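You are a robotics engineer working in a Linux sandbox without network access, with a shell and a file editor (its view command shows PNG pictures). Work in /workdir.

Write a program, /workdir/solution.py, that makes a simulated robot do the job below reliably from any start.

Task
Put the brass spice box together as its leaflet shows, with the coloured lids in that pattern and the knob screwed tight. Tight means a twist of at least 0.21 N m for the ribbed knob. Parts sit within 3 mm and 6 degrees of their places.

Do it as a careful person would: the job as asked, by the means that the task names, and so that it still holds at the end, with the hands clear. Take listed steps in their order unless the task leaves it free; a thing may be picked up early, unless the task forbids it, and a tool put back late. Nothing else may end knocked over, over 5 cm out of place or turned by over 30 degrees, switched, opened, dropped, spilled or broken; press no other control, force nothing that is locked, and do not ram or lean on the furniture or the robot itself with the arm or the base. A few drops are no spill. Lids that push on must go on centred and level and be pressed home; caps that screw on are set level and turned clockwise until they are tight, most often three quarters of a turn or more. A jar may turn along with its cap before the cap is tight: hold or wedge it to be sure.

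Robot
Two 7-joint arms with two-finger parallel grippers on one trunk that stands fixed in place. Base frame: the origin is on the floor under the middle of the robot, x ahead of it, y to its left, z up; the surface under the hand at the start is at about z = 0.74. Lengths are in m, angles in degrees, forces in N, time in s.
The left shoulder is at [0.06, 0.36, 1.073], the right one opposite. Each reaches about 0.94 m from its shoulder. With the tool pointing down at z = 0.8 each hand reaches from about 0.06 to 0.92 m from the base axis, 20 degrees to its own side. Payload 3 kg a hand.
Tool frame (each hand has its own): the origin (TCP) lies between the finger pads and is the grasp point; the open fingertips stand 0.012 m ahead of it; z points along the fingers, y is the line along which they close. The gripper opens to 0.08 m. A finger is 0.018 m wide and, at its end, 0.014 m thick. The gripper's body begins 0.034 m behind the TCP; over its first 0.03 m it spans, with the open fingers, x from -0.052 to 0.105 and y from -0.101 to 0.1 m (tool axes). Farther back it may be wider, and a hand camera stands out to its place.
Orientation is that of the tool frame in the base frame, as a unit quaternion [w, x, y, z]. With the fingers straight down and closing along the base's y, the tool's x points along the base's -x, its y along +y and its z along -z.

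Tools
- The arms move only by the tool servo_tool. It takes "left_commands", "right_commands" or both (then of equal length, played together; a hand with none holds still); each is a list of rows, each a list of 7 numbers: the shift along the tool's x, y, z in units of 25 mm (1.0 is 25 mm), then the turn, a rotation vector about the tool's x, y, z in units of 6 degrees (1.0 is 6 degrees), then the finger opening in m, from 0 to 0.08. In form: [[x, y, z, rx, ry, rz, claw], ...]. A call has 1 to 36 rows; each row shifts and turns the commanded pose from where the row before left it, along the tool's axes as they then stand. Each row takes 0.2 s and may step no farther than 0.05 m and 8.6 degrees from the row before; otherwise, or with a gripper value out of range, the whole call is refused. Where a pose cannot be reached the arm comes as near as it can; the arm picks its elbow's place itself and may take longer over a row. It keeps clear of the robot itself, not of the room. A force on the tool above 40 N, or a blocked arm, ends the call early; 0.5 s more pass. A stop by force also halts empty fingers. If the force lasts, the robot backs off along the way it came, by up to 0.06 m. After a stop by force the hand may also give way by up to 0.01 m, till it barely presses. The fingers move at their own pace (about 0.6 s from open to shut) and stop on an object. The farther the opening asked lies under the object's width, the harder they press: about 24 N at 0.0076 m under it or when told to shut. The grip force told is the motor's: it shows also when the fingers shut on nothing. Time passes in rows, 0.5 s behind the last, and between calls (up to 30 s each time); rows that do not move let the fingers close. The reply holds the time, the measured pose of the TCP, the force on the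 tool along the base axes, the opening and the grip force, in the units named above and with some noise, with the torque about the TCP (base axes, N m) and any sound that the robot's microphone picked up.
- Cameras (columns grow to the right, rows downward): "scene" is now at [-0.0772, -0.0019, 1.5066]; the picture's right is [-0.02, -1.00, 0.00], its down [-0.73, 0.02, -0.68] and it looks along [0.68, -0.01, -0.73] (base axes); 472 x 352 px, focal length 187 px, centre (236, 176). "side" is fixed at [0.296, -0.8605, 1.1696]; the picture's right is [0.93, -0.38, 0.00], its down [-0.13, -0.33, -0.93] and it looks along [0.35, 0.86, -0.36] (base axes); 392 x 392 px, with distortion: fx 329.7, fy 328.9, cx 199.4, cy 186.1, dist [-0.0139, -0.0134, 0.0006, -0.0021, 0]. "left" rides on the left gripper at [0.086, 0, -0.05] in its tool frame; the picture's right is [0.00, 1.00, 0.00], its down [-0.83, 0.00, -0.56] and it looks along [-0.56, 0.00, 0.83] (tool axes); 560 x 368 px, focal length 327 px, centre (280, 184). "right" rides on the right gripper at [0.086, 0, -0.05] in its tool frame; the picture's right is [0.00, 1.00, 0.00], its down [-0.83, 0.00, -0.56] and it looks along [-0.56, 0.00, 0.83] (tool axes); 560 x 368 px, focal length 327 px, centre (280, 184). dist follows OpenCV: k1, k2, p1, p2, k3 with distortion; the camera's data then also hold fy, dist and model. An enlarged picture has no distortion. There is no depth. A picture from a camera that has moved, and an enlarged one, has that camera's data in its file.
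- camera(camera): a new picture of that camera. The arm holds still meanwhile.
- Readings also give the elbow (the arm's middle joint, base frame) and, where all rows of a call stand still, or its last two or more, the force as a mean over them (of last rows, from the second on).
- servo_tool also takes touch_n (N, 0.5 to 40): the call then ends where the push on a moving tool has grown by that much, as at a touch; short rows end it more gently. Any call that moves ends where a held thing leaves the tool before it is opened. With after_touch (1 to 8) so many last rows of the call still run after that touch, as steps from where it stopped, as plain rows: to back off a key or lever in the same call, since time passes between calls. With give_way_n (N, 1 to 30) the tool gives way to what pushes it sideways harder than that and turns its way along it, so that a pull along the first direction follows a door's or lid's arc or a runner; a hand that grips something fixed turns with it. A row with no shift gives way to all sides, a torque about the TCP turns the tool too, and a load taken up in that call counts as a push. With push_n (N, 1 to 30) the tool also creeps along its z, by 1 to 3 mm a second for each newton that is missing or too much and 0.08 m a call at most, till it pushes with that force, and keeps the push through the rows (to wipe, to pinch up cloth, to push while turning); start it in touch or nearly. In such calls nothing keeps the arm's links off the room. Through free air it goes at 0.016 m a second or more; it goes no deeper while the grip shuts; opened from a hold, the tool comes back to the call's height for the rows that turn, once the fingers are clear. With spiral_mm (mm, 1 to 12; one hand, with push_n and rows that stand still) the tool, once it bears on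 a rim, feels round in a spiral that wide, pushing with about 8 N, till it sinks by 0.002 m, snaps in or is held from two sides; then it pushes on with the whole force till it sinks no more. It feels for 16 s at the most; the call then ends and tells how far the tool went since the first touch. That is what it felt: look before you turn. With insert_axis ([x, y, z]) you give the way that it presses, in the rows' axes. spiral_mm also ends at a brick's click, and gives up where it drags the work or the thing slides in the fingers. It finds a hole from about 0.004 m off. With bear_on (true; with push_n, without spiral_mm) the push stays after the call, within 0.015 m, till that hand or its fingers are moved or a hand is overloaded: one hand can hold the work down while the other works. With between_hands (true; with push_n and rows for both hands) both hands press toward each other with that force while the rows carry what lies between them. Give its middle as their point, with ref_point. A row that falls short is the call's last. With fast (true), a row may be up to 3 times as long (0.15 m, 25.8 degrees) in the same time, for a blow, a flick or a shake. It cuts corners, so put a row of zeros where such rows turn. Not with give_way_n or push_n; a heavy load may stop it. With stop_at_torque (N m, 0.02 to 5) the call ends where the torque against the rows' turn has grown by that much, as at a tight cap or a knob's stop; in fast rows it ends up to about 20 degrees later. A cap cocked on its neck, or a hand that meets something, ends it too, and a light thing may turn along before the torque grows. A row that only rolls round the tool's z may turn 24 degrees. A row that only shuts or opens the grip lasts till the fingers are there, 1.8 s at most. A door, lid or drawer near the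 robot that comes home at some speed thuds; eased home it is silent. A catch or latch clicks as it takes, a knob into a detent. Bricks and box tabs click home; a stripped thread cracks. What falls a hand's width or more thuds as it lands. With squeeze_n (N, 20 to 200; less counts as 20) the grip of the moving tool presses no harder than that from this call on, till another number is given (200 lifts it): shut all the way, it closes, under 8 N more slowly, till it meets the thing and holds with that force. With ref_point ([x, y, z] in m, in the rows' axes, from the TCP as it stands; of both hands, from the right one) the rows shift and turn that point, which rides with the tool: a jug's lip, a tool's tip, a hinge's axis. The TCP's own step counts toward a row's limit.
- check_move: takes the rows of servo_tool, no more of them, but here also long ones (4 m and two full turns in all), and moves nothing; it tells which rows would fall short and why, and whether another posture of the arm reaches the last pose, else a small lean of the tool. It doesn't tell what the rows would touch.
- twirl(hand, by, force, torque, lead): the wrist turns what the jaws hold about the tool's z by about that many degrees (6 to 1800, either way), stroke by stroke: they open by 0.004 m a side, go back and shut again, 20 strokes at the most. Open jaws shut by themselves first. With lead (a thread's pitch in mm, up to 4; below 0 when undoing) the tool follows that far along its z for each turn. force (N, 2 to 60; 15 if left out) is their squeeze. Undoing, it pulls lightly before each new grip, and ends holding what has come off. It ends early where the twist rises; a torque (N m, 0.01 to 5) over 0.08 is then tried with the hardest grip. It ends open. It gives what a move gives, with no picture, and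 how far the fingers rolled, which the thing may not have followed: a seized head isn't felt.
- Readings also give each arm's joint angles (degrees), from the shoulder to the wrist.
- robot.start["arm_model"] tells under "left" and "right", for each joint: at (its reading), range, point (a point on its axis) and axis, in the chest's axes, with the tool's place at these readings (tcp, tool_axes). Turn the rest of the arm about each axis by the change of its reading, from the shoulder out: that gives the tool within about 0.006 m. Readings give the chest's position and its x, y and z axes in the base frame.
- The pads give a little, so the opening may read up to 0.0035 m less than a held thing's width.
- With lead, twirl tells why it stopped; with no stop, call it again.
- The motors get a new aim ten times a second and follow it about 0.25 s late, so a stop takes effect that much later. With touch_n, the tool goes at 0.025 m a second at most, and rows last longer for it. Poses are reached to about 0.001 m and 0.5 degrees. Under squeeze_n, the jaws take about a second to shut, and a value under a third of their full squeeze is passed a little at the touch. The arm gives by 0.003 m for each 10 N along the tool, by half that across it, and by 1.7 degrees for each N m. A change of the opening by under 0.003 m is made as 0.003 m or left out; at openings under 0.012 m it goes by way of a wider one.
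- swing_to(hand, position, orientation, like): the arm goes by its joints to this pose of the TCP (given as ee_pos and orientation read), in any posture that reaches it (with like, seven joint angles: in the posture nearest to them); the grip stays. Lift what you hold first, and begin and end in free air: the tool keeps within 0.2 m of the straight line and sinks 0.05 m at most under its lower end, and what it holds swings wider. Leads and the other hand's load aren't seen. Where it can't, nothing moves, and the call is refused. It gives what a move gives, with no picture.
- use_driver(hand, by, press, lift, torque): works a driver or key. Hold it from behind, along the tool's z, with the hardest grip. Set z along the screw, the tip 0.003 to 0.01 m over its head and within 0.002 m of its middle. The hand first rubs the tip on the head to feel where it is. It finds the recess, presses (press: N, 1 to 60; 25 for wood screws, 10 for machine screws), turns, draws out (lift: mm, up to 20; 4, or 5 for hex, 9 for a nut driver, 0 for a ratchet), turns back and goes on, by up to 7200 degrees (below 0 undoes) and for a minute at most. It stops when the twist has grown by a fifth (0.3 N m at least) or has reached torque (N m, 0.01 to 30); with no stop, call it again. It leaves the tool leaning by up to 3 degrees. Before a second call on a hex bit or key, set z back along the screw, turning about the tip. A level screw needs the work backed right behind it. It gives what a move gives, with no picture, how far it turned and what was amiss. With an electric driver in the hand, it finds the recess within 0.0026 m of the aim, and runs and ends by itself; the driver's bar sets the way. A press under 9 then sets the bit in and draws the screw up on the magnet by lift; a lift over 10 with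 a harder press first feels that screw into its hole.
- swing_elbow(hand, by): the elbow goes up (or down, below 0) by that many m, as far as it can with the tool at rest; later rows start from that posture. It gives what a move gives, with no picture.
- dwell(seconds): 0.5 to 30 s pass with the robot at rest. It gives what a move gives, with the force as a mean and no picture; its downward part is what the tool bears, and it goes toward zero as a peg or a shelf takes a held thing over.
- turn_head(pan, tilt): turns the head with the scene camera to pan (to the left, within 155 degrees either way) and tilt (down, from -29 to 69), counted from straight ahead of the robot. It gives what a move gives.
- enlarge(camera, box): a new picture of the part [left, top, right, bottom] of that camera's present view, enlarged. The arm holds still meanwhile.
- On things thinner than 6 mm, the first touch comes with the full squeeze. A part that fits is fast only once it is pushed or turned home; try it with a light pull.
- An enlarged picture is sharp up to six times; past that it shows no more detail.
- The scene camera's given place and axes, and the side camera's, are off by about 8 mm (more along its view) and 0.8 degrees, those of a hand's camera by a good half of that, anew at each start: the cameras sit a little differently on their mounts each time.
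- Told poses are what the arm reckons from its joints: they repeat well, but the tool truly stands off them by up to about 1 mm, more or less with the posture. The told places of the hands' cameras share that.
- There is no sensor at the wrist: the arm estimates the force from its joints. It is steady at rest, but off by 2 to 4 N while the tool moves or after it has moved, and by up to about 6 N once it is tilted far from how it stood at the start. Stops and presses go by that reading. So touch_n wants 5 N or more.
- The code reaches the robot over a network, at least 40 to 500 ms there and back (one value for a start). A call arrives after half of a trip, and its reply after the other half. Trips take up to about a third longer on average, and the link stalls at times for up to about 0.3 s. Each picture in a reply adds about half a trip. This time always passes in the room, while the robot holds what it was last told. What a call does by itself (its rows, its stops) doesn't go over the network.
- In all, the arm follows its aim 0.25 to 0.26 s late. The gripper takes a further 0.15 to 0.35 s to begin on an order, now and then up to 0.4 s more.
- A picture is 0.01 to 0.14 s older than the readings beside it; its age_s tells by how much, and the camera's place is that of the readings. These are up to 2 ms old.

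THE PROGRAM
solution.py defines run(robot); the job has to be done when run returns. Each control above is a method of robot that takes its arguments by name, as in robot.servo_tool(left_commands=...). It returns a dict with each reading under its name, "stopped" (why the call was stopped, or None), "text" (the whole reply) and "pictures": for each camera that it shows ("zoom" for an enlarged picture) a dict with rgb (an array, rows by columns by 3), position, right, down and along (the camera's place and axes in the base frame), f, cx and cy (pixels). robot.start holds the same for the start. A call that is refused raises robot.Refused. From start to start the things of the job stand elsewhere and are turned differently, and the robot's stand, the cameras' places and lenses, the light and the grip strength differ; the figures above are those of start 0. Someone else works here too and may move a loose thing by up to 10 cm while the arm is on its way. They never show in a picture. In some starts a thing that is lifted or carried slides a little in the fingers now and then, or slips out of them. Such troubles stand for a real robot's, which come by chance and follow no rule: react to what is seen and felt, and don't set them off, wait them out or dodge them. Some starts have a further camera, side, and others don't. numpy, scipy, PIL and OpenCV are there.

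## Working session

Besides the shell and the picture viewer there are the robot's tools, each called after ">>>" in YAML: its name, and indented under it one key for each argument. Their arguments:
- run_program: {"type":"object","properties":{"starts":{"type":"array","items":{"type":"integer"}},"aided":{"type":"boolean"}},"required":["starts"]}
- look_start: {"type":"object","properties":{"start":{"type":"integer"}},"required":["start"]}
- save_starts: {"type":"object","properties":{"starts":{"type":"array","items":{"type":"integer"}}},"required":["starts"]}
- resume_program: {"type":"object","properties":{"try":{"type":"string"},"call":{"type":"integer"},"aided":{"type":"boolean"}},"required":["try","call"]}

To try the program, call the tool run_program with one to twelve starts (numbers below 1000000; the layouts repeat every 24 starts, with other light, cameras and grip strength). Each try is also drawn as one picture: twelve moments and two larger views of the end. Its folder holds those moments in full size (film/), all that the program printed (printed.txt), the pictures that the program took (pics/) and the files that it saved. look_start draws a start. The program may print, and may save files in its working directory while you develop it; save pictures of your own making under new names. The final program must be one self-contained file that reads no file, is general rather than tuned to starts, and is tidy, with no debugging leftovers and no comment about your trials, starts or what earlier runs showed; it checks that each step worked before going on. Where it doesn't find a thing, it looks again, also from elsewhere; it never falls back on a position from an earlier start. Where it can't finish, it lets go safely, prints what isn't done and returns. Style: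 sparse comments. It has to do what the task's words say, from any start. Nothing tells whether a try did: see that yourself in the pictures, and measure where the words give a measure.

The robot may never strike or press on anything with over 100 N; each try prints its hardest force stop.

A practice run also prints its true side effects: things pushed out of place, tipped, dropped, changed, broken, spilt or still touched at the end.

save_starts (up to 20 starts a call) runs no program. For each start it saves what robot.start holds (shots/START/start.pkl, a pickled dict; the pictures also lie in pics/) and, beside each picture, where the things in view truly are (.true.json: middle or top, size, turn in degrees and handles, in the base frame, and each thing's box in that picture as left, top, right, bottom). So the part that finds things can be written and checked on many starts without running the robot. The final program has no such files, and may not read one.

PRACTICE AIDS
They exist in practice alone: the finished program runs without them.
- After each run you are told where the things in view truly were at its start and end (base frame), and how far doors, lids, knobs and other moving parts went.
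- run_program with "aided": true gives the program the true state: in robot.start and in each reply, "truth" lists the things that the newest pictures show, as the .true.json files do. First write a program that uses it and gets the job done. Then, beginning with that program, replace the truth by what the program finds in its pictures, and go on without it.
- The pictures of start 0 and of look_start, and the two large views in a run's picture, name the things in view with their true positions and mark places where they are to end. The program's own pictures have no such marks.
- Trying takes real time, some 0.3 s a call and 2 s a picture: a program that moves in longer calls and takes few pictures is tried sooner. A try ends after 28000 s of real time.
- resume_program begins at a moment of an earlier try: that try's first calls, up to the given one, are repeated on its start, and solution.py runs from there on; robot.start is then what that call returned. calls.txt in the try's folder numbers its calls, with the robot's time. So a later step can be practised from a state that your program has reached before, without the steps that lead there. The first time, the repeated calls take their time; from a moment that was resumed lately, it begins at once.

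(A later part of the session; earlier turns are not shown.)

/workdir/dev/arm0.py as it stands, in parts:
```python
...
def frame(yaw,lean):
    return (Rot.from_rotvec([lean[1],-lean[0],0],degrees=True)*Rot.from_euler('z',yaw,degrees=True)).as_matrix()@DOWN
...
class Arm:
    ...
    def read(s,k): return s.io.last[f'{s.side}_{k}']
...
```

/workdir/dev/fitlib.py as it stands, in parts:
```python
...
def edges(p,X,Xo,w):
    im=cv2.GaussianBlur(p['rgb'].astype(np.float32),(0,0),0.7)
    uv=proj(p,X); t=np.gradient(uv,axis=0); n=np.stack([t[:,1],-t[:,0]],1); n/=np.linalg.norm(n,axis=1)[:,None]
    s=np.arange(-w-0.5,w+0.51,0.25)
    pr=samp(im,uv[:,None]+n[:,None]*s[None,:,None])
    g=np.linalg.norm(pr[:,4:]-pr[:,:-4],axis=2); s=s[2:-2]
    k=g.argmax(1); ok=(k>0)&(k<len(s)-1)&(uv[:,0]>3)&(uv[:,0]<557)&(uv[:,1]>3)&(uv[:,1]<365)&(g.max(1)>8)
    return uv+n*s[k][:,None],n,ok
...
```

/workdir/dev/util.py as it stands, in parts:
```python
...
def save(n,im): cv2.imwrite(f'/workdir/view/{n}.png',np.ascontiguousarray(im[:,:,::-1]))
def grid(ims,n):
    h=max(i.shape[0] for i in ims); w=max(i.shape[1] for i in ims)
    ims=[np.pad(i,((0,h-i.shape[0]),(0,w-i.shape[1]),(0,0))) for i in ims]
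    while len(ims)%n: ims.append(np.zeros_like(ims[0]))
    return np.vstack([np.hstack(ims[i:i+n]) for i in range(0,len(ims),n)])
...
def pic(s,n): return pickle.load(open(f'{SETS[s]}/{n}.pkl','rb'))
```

View /workdir/view/a.png

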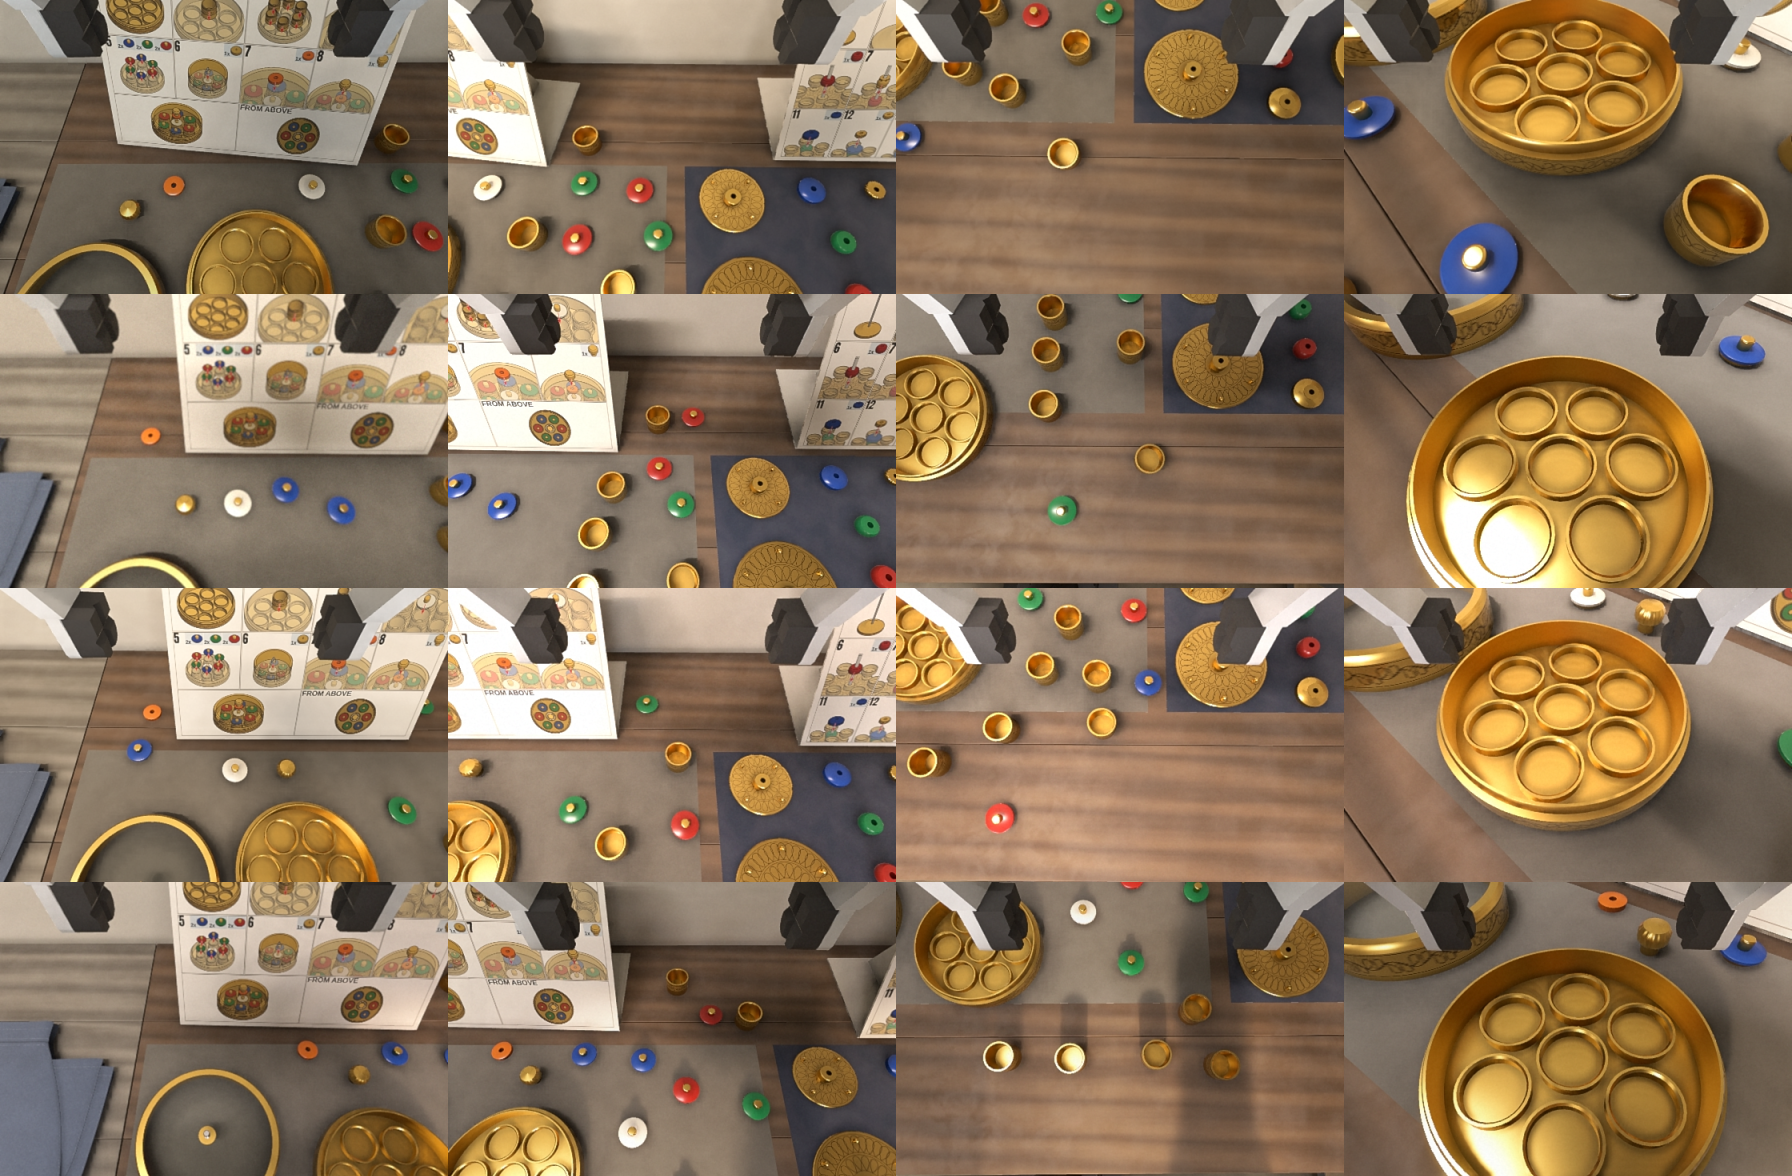

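```bash
cd /workdir/dev; mkdir -p src; cat > src/00_head.py <<'E'
"""Assembles the brass spice box after its leaflet."""
from dataclasses import dataclass, field, replace

import cv2
import numpy as np
from scipy.optimize import least_squares
from scipy.spatial.transform import Rotation

TABLE = 0.74
FINGERTIP = 0.012
DOWN = np.diag([-1.0, 1.0, -1.0])

SEAT_PITCH = 0.055
SEAT_TOP = 0.012
TIN_FLOOR = 0.003
TIN_SHOULDER = 0.021
LID_PLUG = 0.0055
GLASS_TOP = 0.039
BOSS_TOP = 0.051


@dataclass(frozen=True)
class Shape:
    """A turned part. Edges are (radius, height, visible arc), walls (radius, foot, top)."""
    radius: float
    height: float
    edges: tuple
    walls: tuple = ()
    grip_width: float = 0.0
    grip_height: float = 0.0


SHAPES = {
    "tin": Shape(0.097, 0.031, ((0.088, 0.031, "all"), (0.090, 0.031, "all"),
                                (0.097, 0.021, "far"), (0.097, 0.001, "near"))),
    "seat": Shape(0.0243, SEAT_TOP, ((0.0222, SEAT_TOP, "all"), (0.0243, SEAT_TOP, "all"))),
    "cup": Shape(0.021, 0.034, ((0.021, 0.034, "all"), (0.0187, 0.034, "all"), (0.021, 0.0005, "near")),
                 ((0.021, 0.002, 0.032),), 0.042, 0.022),
    "lid": Shape(0.021, 0.020, ((0.021, 0.008, "far"), (0.021, LID_PLUG, "near")), (), 0.0125, 0.012),
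    "cover": Shape(0.0975, 0.067, ((0.085, GLASS_TOP, "all"), (0.0975, 0.001, "near"), (0.0975, 0.033, "far"),
                                   (0.011, BOSS_TOP, "all")), ((0.011, 0.041, 0.050),), 0.022, 0.0405),
    "washer": Shape(0.016, 0.006, ((0.016, 0.006, "all"), (0.016, 0.0, "near"), (0.0044, 0.006, "all")),
                    (), 0.032, 0.001),
    "knob": Shape(0.015, 0.028, ((0.0115, 0.027, "all"), (0.0087, 0.0, "near")),
                  ((0.015, 0.015, 0.023), (0.0085, 0.001, 0.005)), 0.030, 0.011),
}
LID_COLOURS = ("white", "red", "green", "blue")


def unit(angle):
    a = np.radians(angle)
    return np.stack([np.cos(a), np.sin(a)], -1)


def heading(vector):
    return np.degrees(np.arctan2(vector[1], vector[0]))


def wrap(angle, period=360):
    return (angle + period / 2) % period - period / 2


def gap(a, b):
    return float(np.hypot(a[0] - b[0], a[1] - b[1]))


def ramp(value, low, high):
    return np.clip((value - low) / (high - low), 0, 1)


def pose(position, yaw=0.0, lean=(0.0, 0.0)):
    """Position, yaw, and the lean of the downward axis toward x and y (degrees)."""
    return np.array([*position, yaw, *lean], float)


def turn_of(p):
    lean = Rotation.from_rotvec([p[5], -p[4], 0], degrees=True)
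    return (lean * Rotation.from_euler("z", p[3], degrees=True)).as_matrix()


def tool_axes(p):
    return turn_of(p) @ DOWN


def pose_from(position, turn, near_yaw):
    down = -turn[:, 2]
    sideways = np.hypot(down[0], down[1])
    lean = down[:2] / max(sideways, 1e-9) * np.degrees(np.arctan2(sideways, -down[2]))
    yaw = heading((turn_of(pose(position, 0, lean)).T @ turn)[:, 0])
    return pose(position, near_yaw + wrap(yaw - near_yaw), lean)


def ring(radius, height, count=24):
    return np.c_[radius * unit(np.arange(count) * 360 / count), np.full(count, height)]


def box_corners(xs, ys, zs):
    return np.array([(x, y, z) for x in xs for y in ys for z in zs])


@dataclass(eq=False)
class Part:
    """A part of the kit; its pose is that of the middle of its foot."""
    kind: str
    colour: str
    pose: np.ndarray
    score: float = 0.0

    @property
    def shape(self):
        return SHAPES[self.kind]

    @property
    def xy(self):
        return self.pose[:2]

    def __str__(self):
        return self.kind if self.colour == "brass" else f"{self.colour} {self.kind}"

    def moved(self, new_pose):
        return replace(self, pose=np.array(new_pose, float))


def seat_offsets():
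    return np.vstack([[0, 0], SEAT_PITCH * unit(np.arange(6) * 60)])


def seats_of(tin):
    """The middle seat first, then the six around it, anticlockwise."""
    return tin.xy + seat_offsets() @ turn_of(tin.pose)[:2, :2].T


E
cat > src/10_picture.py <<'E'
class Picture:
    """A hand camera's picture, with the camera's mounting error taken out."""

    def __init__(self, shot, tool, opening, mount, tint):
        self.rgb = cv2.GaussianBlur(shot["rgb"].astype(np.float32), (0, 0), 0.6)
        self.f, self.centre = shot["f"], np.array([shot["cx"], shot["cy"]])
        self.told_eye = np.array(shot["position"])
        self.told_axes = np.column_stack([shot["right"], shot["down"], shot["along"]])
        self.tool, self.opening = tool, opening
        self.set_mount(mount)
        self.colours = self.classify(tint)

    def set_mount(self, mount):
        self.eye, self.axes = self.mounted(mount)
        self.clear = self.mask_fingers(margin=0.002 if mount.any() else 0.007)

    def mounted(self, mount):
        return (self.told_eye + self.told_axes @ mount[:3],
                self.told_axes @ Rotation.from_rotvec(mount[3:]).as_matrix())

    def project(self, points, mount=None):
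        eye, axes = (self.eye, self.axes) if mount is None else self.mounted(mount)
        local = (points - eye) @ axes
        return self.centre + self.f * local[..., :2] / np.maximum(local[..., 2:], 1e-3)

    def rays(self, pixels):
        flat = (np.asarray(pixels, float) - self.centre) / self.f
        return np.concatenate([flat, np.ones_like(flat[..., :1])], -1) @ self.axes.T

    def on_level(self, pixels, z):
        rays = self.rays(pixels)
        return self.eye + rays * (z - self.eye[2]) / np.minimum(rays[..., 2:], -1e-3)

    def sample(self, image, pixels):
        flat = (pixels.reshape(-1, pixels.shape[-2], 2) - 0.5).astype(np.float32)
        values = cv2.remap(image, flat, None, cv2.INTER_LINEAR, borderMode=cv2.BORDER_CONSTANT)
        return values.reshape(pixels.shape[:-1] + image.shape[2:])

    def shows(self, points):
        return self.sample(self.clear, self.project(points)) > 0.99

    def mask_fingers(self, margin):
        clear = np.ones(self.rgb.shape[:2], np.float32)
        inner = self.opening / 2 - margin
        blocks = ((0.009, 0.014, (-0.007, FINGERTIP + margin)), (0.011, 0.027, (-0.034, -0.022)))
        for side in (-1, 1):
            tip, root = (box_corners((-x - margin, x + margin), (side * inner, side * (inner + y + 2 * margin)), zs)
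                         for x, y, zs in blocks)
            for corners in (tip, np.vstack([tip[::2], root])):
                pixels = self.project(self.tool[:3] + corners @ tool_axes(self.tool).T)
                cv2.fillConvexPoly(clear, cv2.convexHull(np.round(pixels).astype(np.int32)), 0)
        clear[:3] = clear[-3:] = clear[:, :3] = clear[:, -3:] = 0
        return clear

    def chroma(self):
        logs = np.log(self.rgb + 4)
        return logs[..., 0] - logs[..., 1], logs[..., 2] - logs[..., 1]

    def classify(self, tint):
        red, blue = (c - t for c, t in zip(self.chroma(), tint))
        light = self.rgb.mean(2)
        usual = np.median(light)
        pale = ramp(np.hypot(red - 0.08, blue + 0.10), 0.27, 0.17)
        colours = {
            "brass": ramp(-blue - 0.7 * red, 0.16, 0.30) * ramp(red, -0.15, -0.03) * ramp(-blue, 0.25, 0.40),
            "red": ramp(red + 0.6 * blue, 0.33, 0.50) * ramp(blue + 0.5 * red, 0.0, 0.1),
            "orange": ramp(red, 0.42, 0.55) * ramp(blue + 0.45 * red, 0.0, -0.1) * ramp(-blue - red, 0.45, 0.25),
            "green": ramp(-red, 0.05, 0.25) * ramp(-blue, 0.05, 0.2),
            "blue": ramp(blue, 0.08, 0.25) * ramp(blue - red, 0.25, 0.45),
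            "white": pale * ramp(light / usual, 1.15, 1.4),
            "glare": ramp(self.rgb[..., :2].min(2), 215, 240),
        }
        colours["shiny brass"] = np.maximum(colours["brass"], 0.8 * colours["glare"])
        return {name: value.astype(np.float32) for name, value in colours.items()}


def tint_of(picture):
    """The camera's colour cast, from the table and mats that fill a wide view."""
    red, blue = picture.chroma()
    green = np.median(red + blue) / 2
    warm = np.clip(np.median(red - blue) / 2 - 0.2, -0.05, 0.05)
    return green + warm, green - warm


E
cat > src/20_fit.py <<'E'
def outline(shape, eye):
    """Points and tangents of a shape's edges as seen from eye, all in the shape's own frame."""
    points, tangents = [], []
    for radius, height, arc in shape.edges:
        circle = ring(radius, height, int(np.clip(radius * 2400, 24, 120)))
        normals = circle * [1, 1, 0] / radius
        sight = eye - circle
        facing = (normals * sight).sum(1) / np.linalg.norm(sight, axis=1)
        keep = {"all": facing < 2, "near": facing > 0.03, "far": facing < -0.03}[arc]
        points.append(circle[keep])
        tangents.append(np.cross([0, 0, 1], normals[keep]))
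    reach = np.hypot(eye[0], eye[1])
    for radius, foot, top in shape.walls:
        if reach > 0.3 * eye[2] + radius:
            heights = np.linspace(foot, top, max(4, int((top - foot) / 0.002)))
            for side in (-1, 1):
                xy = radius * unit(heading(eye) + side * np.degrees(np.arccos(radius / reach)))
                points.append(np.array([[*xy, z] for z in heights]))
                tangents.append(np.tile([0.0, 0.0, 1.0], (len(heights), 1)))
    return np.vstack(points), np.vstack(tangents)


def sight_at(points, eye, z):
    return points[:, :2] + (eye - points)[:, :2] * ((z - points[:, 2]) / (eye[2] - points[:, 2]))[:, None]


def hidden_by(points, eye, xy, radius, foot, top):
    """Whether an upright cylinder stands between the points and the eye."""
    low = sight_at(points, eye, np.maximum(points[:, 2], foot))
    run = sight_at(points, eye, min(top, eye[2])) - low
    along = np.clip(((xy - low) * run).sum(1) / np.maximum((run ** 2).sum(1), 1e-12), 0, 1)
    return (points[:, 2] < top - 0.001) & (np.linalg.norm(low + along[:, None] * run - xy, axis=1) < radius)


def cylinders_of(part):
    x, y, z = part.pose[:3]
    if part.kind == "lid":
        return [((x, y), 0.022, z, z + 0.010), ((x, y), 0.0075, z, z + 0.021)]
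    if part.kind == "cover":
        return [((x, y), 0.012, z + GLASS_TOP, z + BOSS_TOP), ((x, y), 0.005, z + BOSS_TOP, z + 0.068)]
    return [((x, y), part.shape.radius + 0.001, z, z + part.shape.height)]


def own_cylinders(part):
    """The portions of a part that hide some of its own edges."""
    x, y, z = part.pose[:3]
    portions = {"lid": (0.007, 0.010, 0.021), "cover": (0.0046, BOSS_TOP + 0.001, 0.068), "knob": (0.0145, 0.013, 0.024)}
    if part.kind not in portions:
        return []
    radius, foot, top = portions[part.kind]
    return [((x, y), radius, z + foot, z + top)]


def placed(points, p):
    return p[:3] + points @ turn_of(p).T


def visible_outline(picture, part, others):
    eye = (picture.eye - part.pose[:3]) @ turn_of(part.pose)
    points, tangents = outline(part.shape, eye)
    if part.kind == "tin":
        for offset in np.c_[seat_offsets(), np.zeros(7)]:
            seat, along = outline(SHAPES["seat"], eye - offset)
            seat += offset
            keep = np.linalg.norm(sight_at(seat, eye, part.shape.height), axis=1) < 0.087
            points, tangents = np.vstack([points, seat[keep]]), np.vstack([tangents, along[keep]])
    world = placed(points, part.pose)
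    keep = picture.shows(world)
    for cylinder in own_cylinders(part) + [c for other in others for c in cylinders_of(other)]:
        keep &= ~hidden_by(world, picture.eye, *cylinder)
    return points[keep], tangents[keep]


def image_normals(picture, points, tangents, p):
    pixels = picture.project(placed(points, p))
    along = picture.project(placed(points + 1e-4 * tangents, p)) - pixels
    return pixels, along[:, ::-1] * [1, -1] / np.linalg.norm(along, axis=1, keepdims=True)


def edge_strength(picture, pixels, normals):
    step = picture.sample(picture.rgb, pixels + 0.7 * normals) - picture.sample(picture.rgb, pixels - 0.7 * normals)
    return np.linalg.norm(step, axis=-1)


def pixels_per_metre(picture, part):
    return picture.f / max((part.pose[:3] + [0, 0, part.shape.height / 2] - picture.eye) @ picture.axes[:, 2], 0.03)


def slide(picture, part, others, span, shifts=None):
    """Shifts a part over a grid to where its edges lie best on the picture's."""
    points, tangents = visible_outline(picture, part, others)
    if len(points) < 12:
        return part
    if shifts is None:
        step = max(0.8 / pixels_per_metre(picture, part), span / 12)
        line = np.arange(-round(span / step), round(span / step) + 1) * step
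        shifts = box_corners(line, line, [0.0])
    _, normals = image_normals(picture, points, tangents, part.pose)
    strength = edge_strength(picture, picture.project(placed(points, part.pose) + shifts[:, None]), normals)
    best = shifts[np.argmax((strength / (strength + 25)).mean(1))]
    return part.moved(part.pose + [*best, 0, 0, 0])


@dataclass
class Match:
    """Model points paired with the picture's edges."""
    picture: Picture
    points: np.ndarray
    pixels: np.ndarray
    normals: np.ndarray
    weights: np.ndarray

    def misses(self, p, mount=None):
        return ((self.picture.project(placed(self.points, p), mount) - self.pixels) * self.normals).sum(1)


def match_edges(picture, part, others, window):
    points, tangents = visible_outline(picture, part, others)
    if len(points) < 12:
        return None
    pixels, normals = image_normals(picture, points, tangents, part.pose)
    offsets = np.arange(-window, window + 0.01, 0.25)
    strength = edge_strength(picture, pixels[:, None] + offsets[:, None] * normals[:, None], normals[:, None])
    peaks = (strength[:, 1:-1] >= strength[:, :-2]) & (strength[:, 1:-1] > strength[:, 2:])
    merit = peaks * np.sqrt(strength[:, 1:-1]) * np.exp(-(offsets[1:-1] / window) ** 2)
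    best = merit.argmax(1) + 1
    peak = strength[np.arange(len(best)), best] * (merit.max(1) > 0)
    return Match(picture, points, pixels + offsets[best, None] * normals, normals, ramp(peak, 3, 20))


XY, XYZ, XY_YAW, FREE = (0, 1), (0, 1, 2), (0, 1, 3), (0, 1, 2, 4, 5)
POSE_UNITS = np.array([0.001, 0.001, 0.001, 1.0, 1.0, 1.0])


def refine(picture, part, others=(), free=XY):
    """Fits the part to the picture's edges; its score becomes the share of its outline that is borne out."""
    free = list(free)
    scale = pixels_per_metre(picture, part)
    for window in (max(2.5, 0.0012 * scale), max(2.0, 0.0007 * scale), max(1.5, 0.0005 * scale)):
        match = match_edges(picture, part, others, window)
        if match is None:
            return replace(part, score=0.0)

        def shifted(change):
            p = part.pose.copy()
            p[free] += change * POSE_UNITS[free]
            return p

        fit = least_squares(lambda c: np.r_[match.weights * match.misses(shifted(c)), 0.2 * c],
                            np.zeros(len(free)), loss="cauchy", f_scale=window / 4, max_nfev=12)
        part = part.moved(shifted(fit.x))
    tolerance = max(0.8, 0.0003 * scale)
    return replace(part, score=float(np.mean(match.weights * (np.abs(match.misses(part.pose)) < tolerance))))


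def turn_tin(picture, tin, others=()):
    """Finds which way the seats lie."""
    def merit(candidate):
        points, tangents = visible_outline(picture, candidate, others)
        if len(points) < 12:
            return 0
        strength = edge_strength(picture, *image_normals(picture, points, tangents, candidate.pose))
        return np.mean(strength / (strength + 25))
    return max((tin.moved(tin.pose + [0, 0, 0, turn, 0, 0]) for turn in np.arange(-30, 30, 1.5)), key=merit)


E
cat > t_colour.py <<'E'
from util import *
exec(''.join(open(f).read() for f in sorted(glob.glob('src/[012]*.py'))))
def P(s,n,mount=np.zeros(6)):
    p=pic(s,n); side=n.split('_')[0]
    q=pic(s,side+'_s1'); t=tint_of(Picture(q,q['tool'],q['opening'],np.zeros(6),(0,0)))
    return Picture(p,p['tool'],p['opening'],mount,t)
def vis(p):
    pal=dict(brass=(200,160,0),red=(255,0,0),orange=(255,0,255),green=(0,255,0),blue=(0,80,255),white=(255,255,255))
    im=sum(p.colours[k][...,None]*np.array(c) for k,c in pal.items())
    return (np.clip(im,0,255)*(0.3+0.7*p.clear[...,None])+(1-p.clear[...,None])*60).astype(np.uint8)
if __name__=='__main__':
    save('a',grid([cv2.resize(vis(P(s,n))[::-1,::-1],None,fx=0.7,fy=0.7,interpolation=cv2.INTER_AREA) for s in (9,11,16,20) for n in ('left_s1','right_s1','right_s0','right_c1')],4))
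E
python3 t_colour.py
```

```text
(no output)
```

View /workdir/view/a.png

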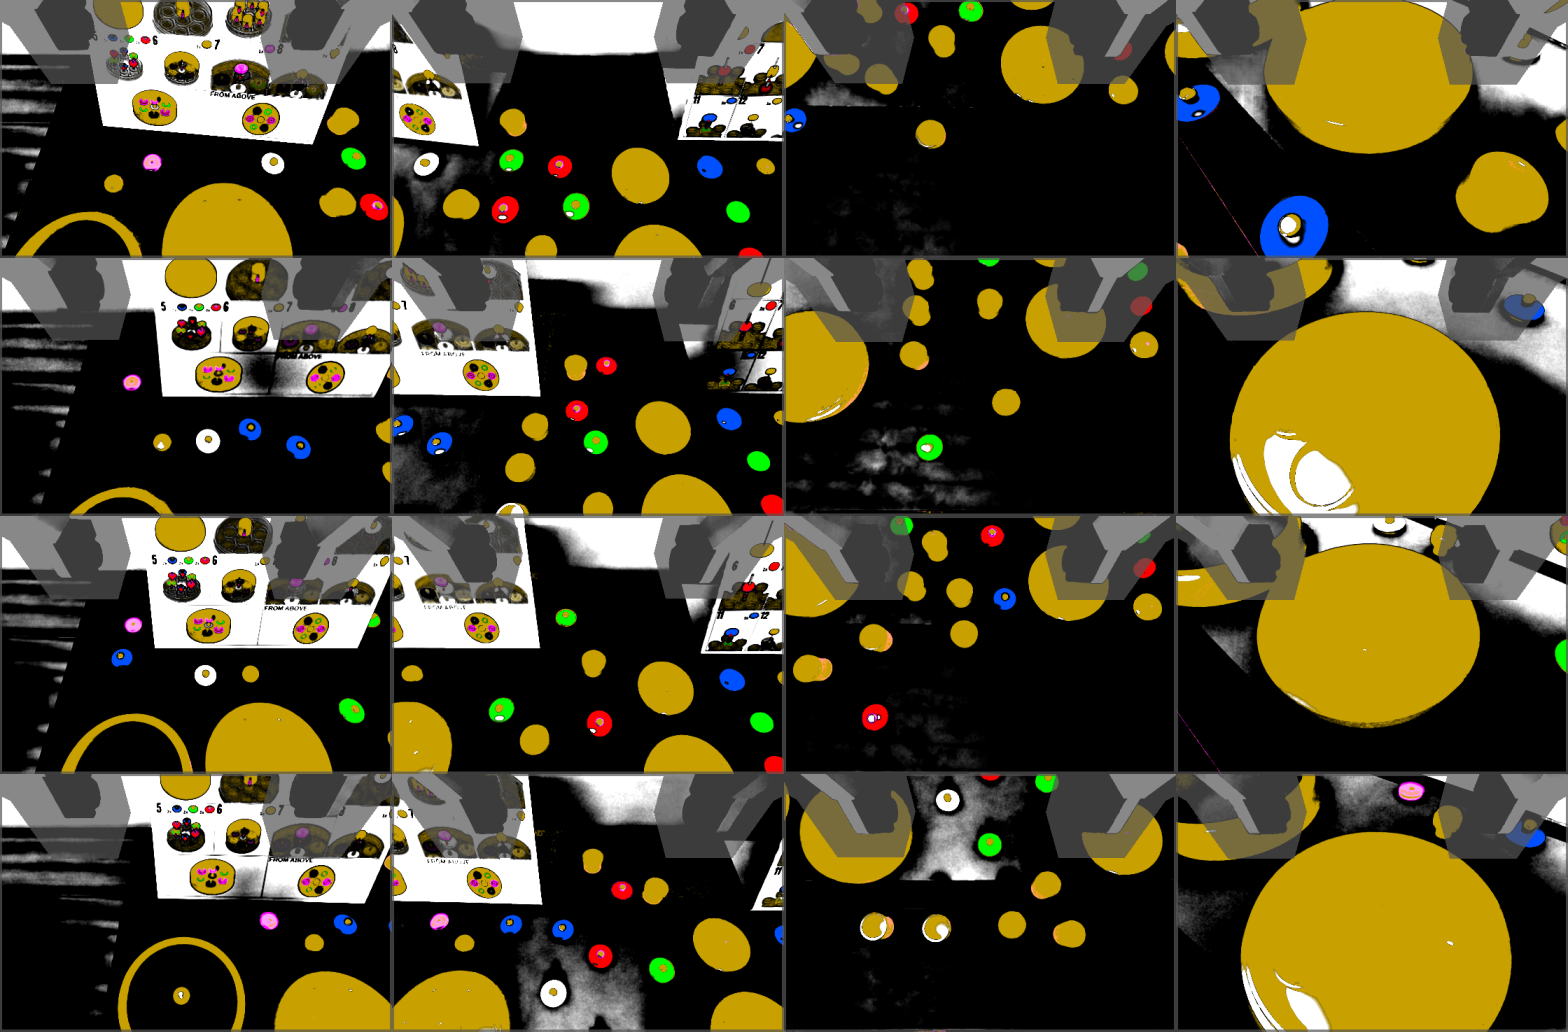

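```bash
cd /workdir && ls && ls dev dev/src runs && cat dev/src/00_head.py dev/src/10_picture.py
```

```text
dev
pics
runs
shots
solution.py
start0
view
dev:
arm0.py
base.py
cal0r.npy
e1.py
e2.py
e3.py
fit1.py
fitlib.py
mont.py
prof.py
src
t_colour.py
util.py

dev/src:
00_head.py
10_picture.py
20_fit.py

runs:
003_start0
004_start0
005_start0
005_start1
005_start2
005_start3
005_start4
005_start5
006_start0
007_start10
007_start11
007_start14
007_start16
007_start19
007_start20
007_start21
007_start4
007_start6
007_start7
007_start9
"""Assembles the brass spice box after its leaflet."""
from dataclasses import dataclass, field, replace

import cv2
import numpy as np
from scipy.optimize import least_squares
from scipy.spatial.transform import Rotation

TABLE = 0.74
FINGERTIP = 0.012
DOWN = np.diag([-1.0, 1.0, -1.0])

SEAT_PITCH = 0.055
SEAT_TOP = 0.012
TIN_FLOOR = 0.003
TIN_SHOULDER = 0.021
LID_PLUG = 0.0055
GLASS_TOP = 0.039
BOSS_TOP = 0.051


@dataclass(frozen=True)
class Shape:
    """A turned part. Edges are (radius, height, visible arc), walls (radius, foot, top)."""
    radius: float
    height: float
    edges: tuple
    walls: tuple = ()
    grip_width: float = 0.0
    grip_height: float = 0.0


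SHAPES = {
    "tin": Shape(0.097, 0.031, ((0.088, 0.031, "all"), (0.090, 0.031, "all"),
                                (0.097, 0.021, "far"), (0.097, 0.001, "near"))),
    "seat": Shape(0.0243, SEAT_TOP, ((0.0222, SEAT_TOP, "all"), (0.0243, SEAT_TOP, "all"))),
    "cup": Shape(0.021, 0.034, ((0.021, 0.034, "all"), (0.0187, 0.034, "all"), (0.021, 0.0005, "near")),
                 ((0.021, 0.002, 0.032),), 0.042, 0.022),
    "lid": Shape(0.021, 0.020, ((0.021, 0.008, "far"), (0.021, LID_PLUG, "near")), (), 0.0125, 0.012),
    "cover": Shape(0.0975, 0.067, ((0.085, GLASS_TOP, "all"), (0.0975, 0.001, "near"), (0.0975, 0.033, "far"),
                                   (0.011, BOSS_TOP, "all")), ((0.011, 0.041, 0.050),), 0.022, 0.0405),
    "washer": Shape(0.016, 0.006, ((0.016, 0.006, "all"), (0.016, 0.0, "near"), (0.0044, 0.006, "all")),
                    (), 0.032, 0.001),
    "knob": Shape(0.015, 0.028, ((0.0115, 0.027, "all"), (0.0087, 0.0, "near")),
                  ((0.015, 0.015, 0.023), (0.0085, 0.001, 0.005)), 0.030, 0.011),
}
LID_COLOURS = ("white", "red", "green", "blue")


def unit(angle):
    a = np.radians(angle)
    return np.stack([np.cos(a), np.sin(a)], -1)


def heading(vector):
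    return np.degrees(np.arctan2(vector[1], vector[0]))


def wrap(angle, period=360):
    return (angle + period / 2) % period - period / 2


def gap(a, b):
    return float(np.hypot(a[0] - b[0], a[1] - b[1]))


def ramp(value, low, high):
    return np.clip((value - low) / (high - low), 0, 1)


def pose(position, yaw=0.0, lean=(0.0, 0.0)):
    """Position, yaw, and the lean of the downward axis toward x and y (degrees)."""
    return np.array([*position, yaw, *lean], float)


def turn_of(p):
    lean = Rotation.from_rotvec([p[5], -p[4], 0], degrees=True)
    return (lean * Rotation.from_euler("z", p[3], degrees=True)).as_matrix()


def tool_axes(p):
    return turn_of(p) @ DOWN


def pose_from(position, turn, near_yaw):
    down = -turn[:, 2]
    sideways = np.hypot(down[0], down[1])
    lean = down[:2] / max(sideways, 1e-9) * np.degrees(np.arctan2(sideways, -down[2]))
    yaw = heading((turn_of(pose(position, 0, lean)).T @ turn)[:, 0])
    return pose(position, near_yaw + wrap(yaw - near_yaw), lean)


def ring(radius, height, count=24):
    return np.c_[radius * unit(np.arange(count) * 360 / count), np.full(count, height)]


def box_corners(xs, ys, zs):
    return np.array([(x, y, z) for x in xs for y in ys for z in zs])


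@dataclass(eq=False)
class Part:
    """A part of the kit; its pose is that of the middle of its foot."""
    kind: str
    colour: str
    pose: np.ndarray
    score: float = 0.0

    @property
    def shape(self):
        return SHAPES[self.kind]

    @property
    def xy(self):
        return self.pose[:2]

    def __str__(self):
        return self.kind if self.colour == "brass" else f"{self.colour} {self.kind}"

    def moved(self, new_pose):
        return replace(self, pose=np.array(new_pose, float))


def seat_offsets():
    return np.vstack([[0, 0], SEAT_PITCH * unit(np.arange(6) * 60)])


def seats_of(tin):
    """The middle seat first, then the six around it, anticlockwise."""
    return tin.xy + seat_offsets() @ turn_of(tin.pose)[:2, :2].T


class Picture:
    """A hand camera's picture, with the camera's mounting error taken out."""

    def __init__(self, shot, tool, opening, mount, tint):
        self.rgb = cv2.GaussianBlur(shot["rgb"].astype(np.float32), (0, 0), 0.6)
        self.f, self.centre = shot["f"], np.array([shot["cx"], shot["cy"]])
        self.told_eye = np.array(shot["position"])
        self.told_axes = np.column_stack([shot["right"], shot["down"], shot["along"]])
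        self.tool, self.opening = tool, opening
        self.set_mount(mount)
        self.colours = self.classify(tint)

    def set_mount(self, mount):
        self.eye, self.axes = self.mounted(mount)
        self.clear = self.mask_fingers(margin=0.002 if mount.any() else 0.007)

    def mounted(self, mount):
        return (self.told_eye + self.told_axes @ mount[:3],
                self.told_axes @ Rotation.from_rotvec(mount[3:]).as_matrix())

    def project(self, points, mount=None):
        eye, axes = (self.eye, self.axes) if mount is None else self.mounted(mount)
        local = (points - eye) @ axes
        return self.centre + self.f * local[..., :2] / np.maximum(local[..., 2:], 1e-3)

    def rays(self, pixels):
        flat = (np.asarray(pixels, float) - self.centre) / self.f
        return np.concatenate([flat, np.ones_like(flat[..., :1])], -1) @ self.axes.T

    def on_level(self, pixels, z):
        rays = self.rays(pixels)
        return self.eye + rays * (z - self.eye[2]) / np.minimum(rays[..., 2:], -1e-3)

    def sample(self, image, pixels):
        flat = (pixels.reshape(-1, pixels.shape[-2], 2) - 0.5).astype(np.float32)
        values = cv2.remap(image, flat, None, cv2.INTER_LINEAR, borderMode=cv2.BORDER_CONSTANT)
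        return values.reshape(pixels.shape[:-1] + image.shape[2:])

    def shows(self, points):
        return self.sample(self.clear, self.project(points)) > 0.99

    def mask_fingers(self, margin):
        clear = np.ones(self.rgb.shape[:2], np.float32)
        inner = self.opening / 2 - margin
        blocks = ((0.009, 0.014, (-0.007, FINGERTIP + margin)), (0.011, 0.027, (-0.034, -0.022)))
        for side in (-1, 1):
            tip, root = (box_corners((-x - margin, x + margin), (side * inner, side * (inner + y + 2 * margin)), zs)
                         for x, y, zs in blocks)
            for corners in (tip, np.vstack([tip[::2], root])):
                pixels = self.project(self.tool[:3] + corners @ tool_axes(self.tool).T)
                cv2.fillConvexPoly(clear, cv2.convexHull(np.round(pixels).astype(np.int32)), 0)
        clear[:3] = clear[-3:] = clear[:, :3] = clear[:, -3:] = 0
        return clear

    def chroma(self):
        logs = np.log(self.rgb + 4)
        return logs[..., 0] - logs[..., 1], logs[..., 2] - logs[..., 1]

    def classify(self, tint):
        red, blue = (c - t for c, t in zip(self.chroma(), tint))
        light = self.rgb.mean(2)
        usual = np.median(light)
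        pale = ramp(np.hypot(red - 0.08, blue + 0.10), 0.27, 0.17)
        colours = {
            "brass": ramp(-blue - 0.7 * red, 0.16, 0.30) * ramp(red, -0.15, -0.03) * ramp(-blue, 0.25, 0.40),
            "red": ramp(red + 0.6 * blue, 0.33, 0.50) * ramp(blue + 0.5 * red, 0.0, 0.1),
            "orange": ramp(red, 0.42, 0.55) * ramp(blue + 0.45 * red, 0.0, -0.1) * ramp(-blue - red, 0.45, 0.25),
            "green": ramp(-red, 0.05, 0.25) * ramp(-blue, 0.05, 0.2),
            "blue": ramp(blue, 0.08, 0.25) * ramp(blue - red, 0.25, 0.45),
            "white": pale * ramp(light / usual, 1.15, 1.4),
            "glare": ramp(self.rgb[..., :2].min(2), 215, 240),
        }
        colours["shiny brass"] = np.maximum(colours["brass"], 0.8 * colours["glare"])
        return {name: value.astype(np.float32) for name, value in colours.items()}


def tint_of(picture):
    """The camera's colour cast, from the table and mats that fill a wide view."""
    red, blue = picture.chroma()
    green = np.median(red + blue) / 2
    warm = np.clip(np.median(red - blue) / 2 - 0.2, -0.05, 0.05)
    return green + warm, green - warm
```

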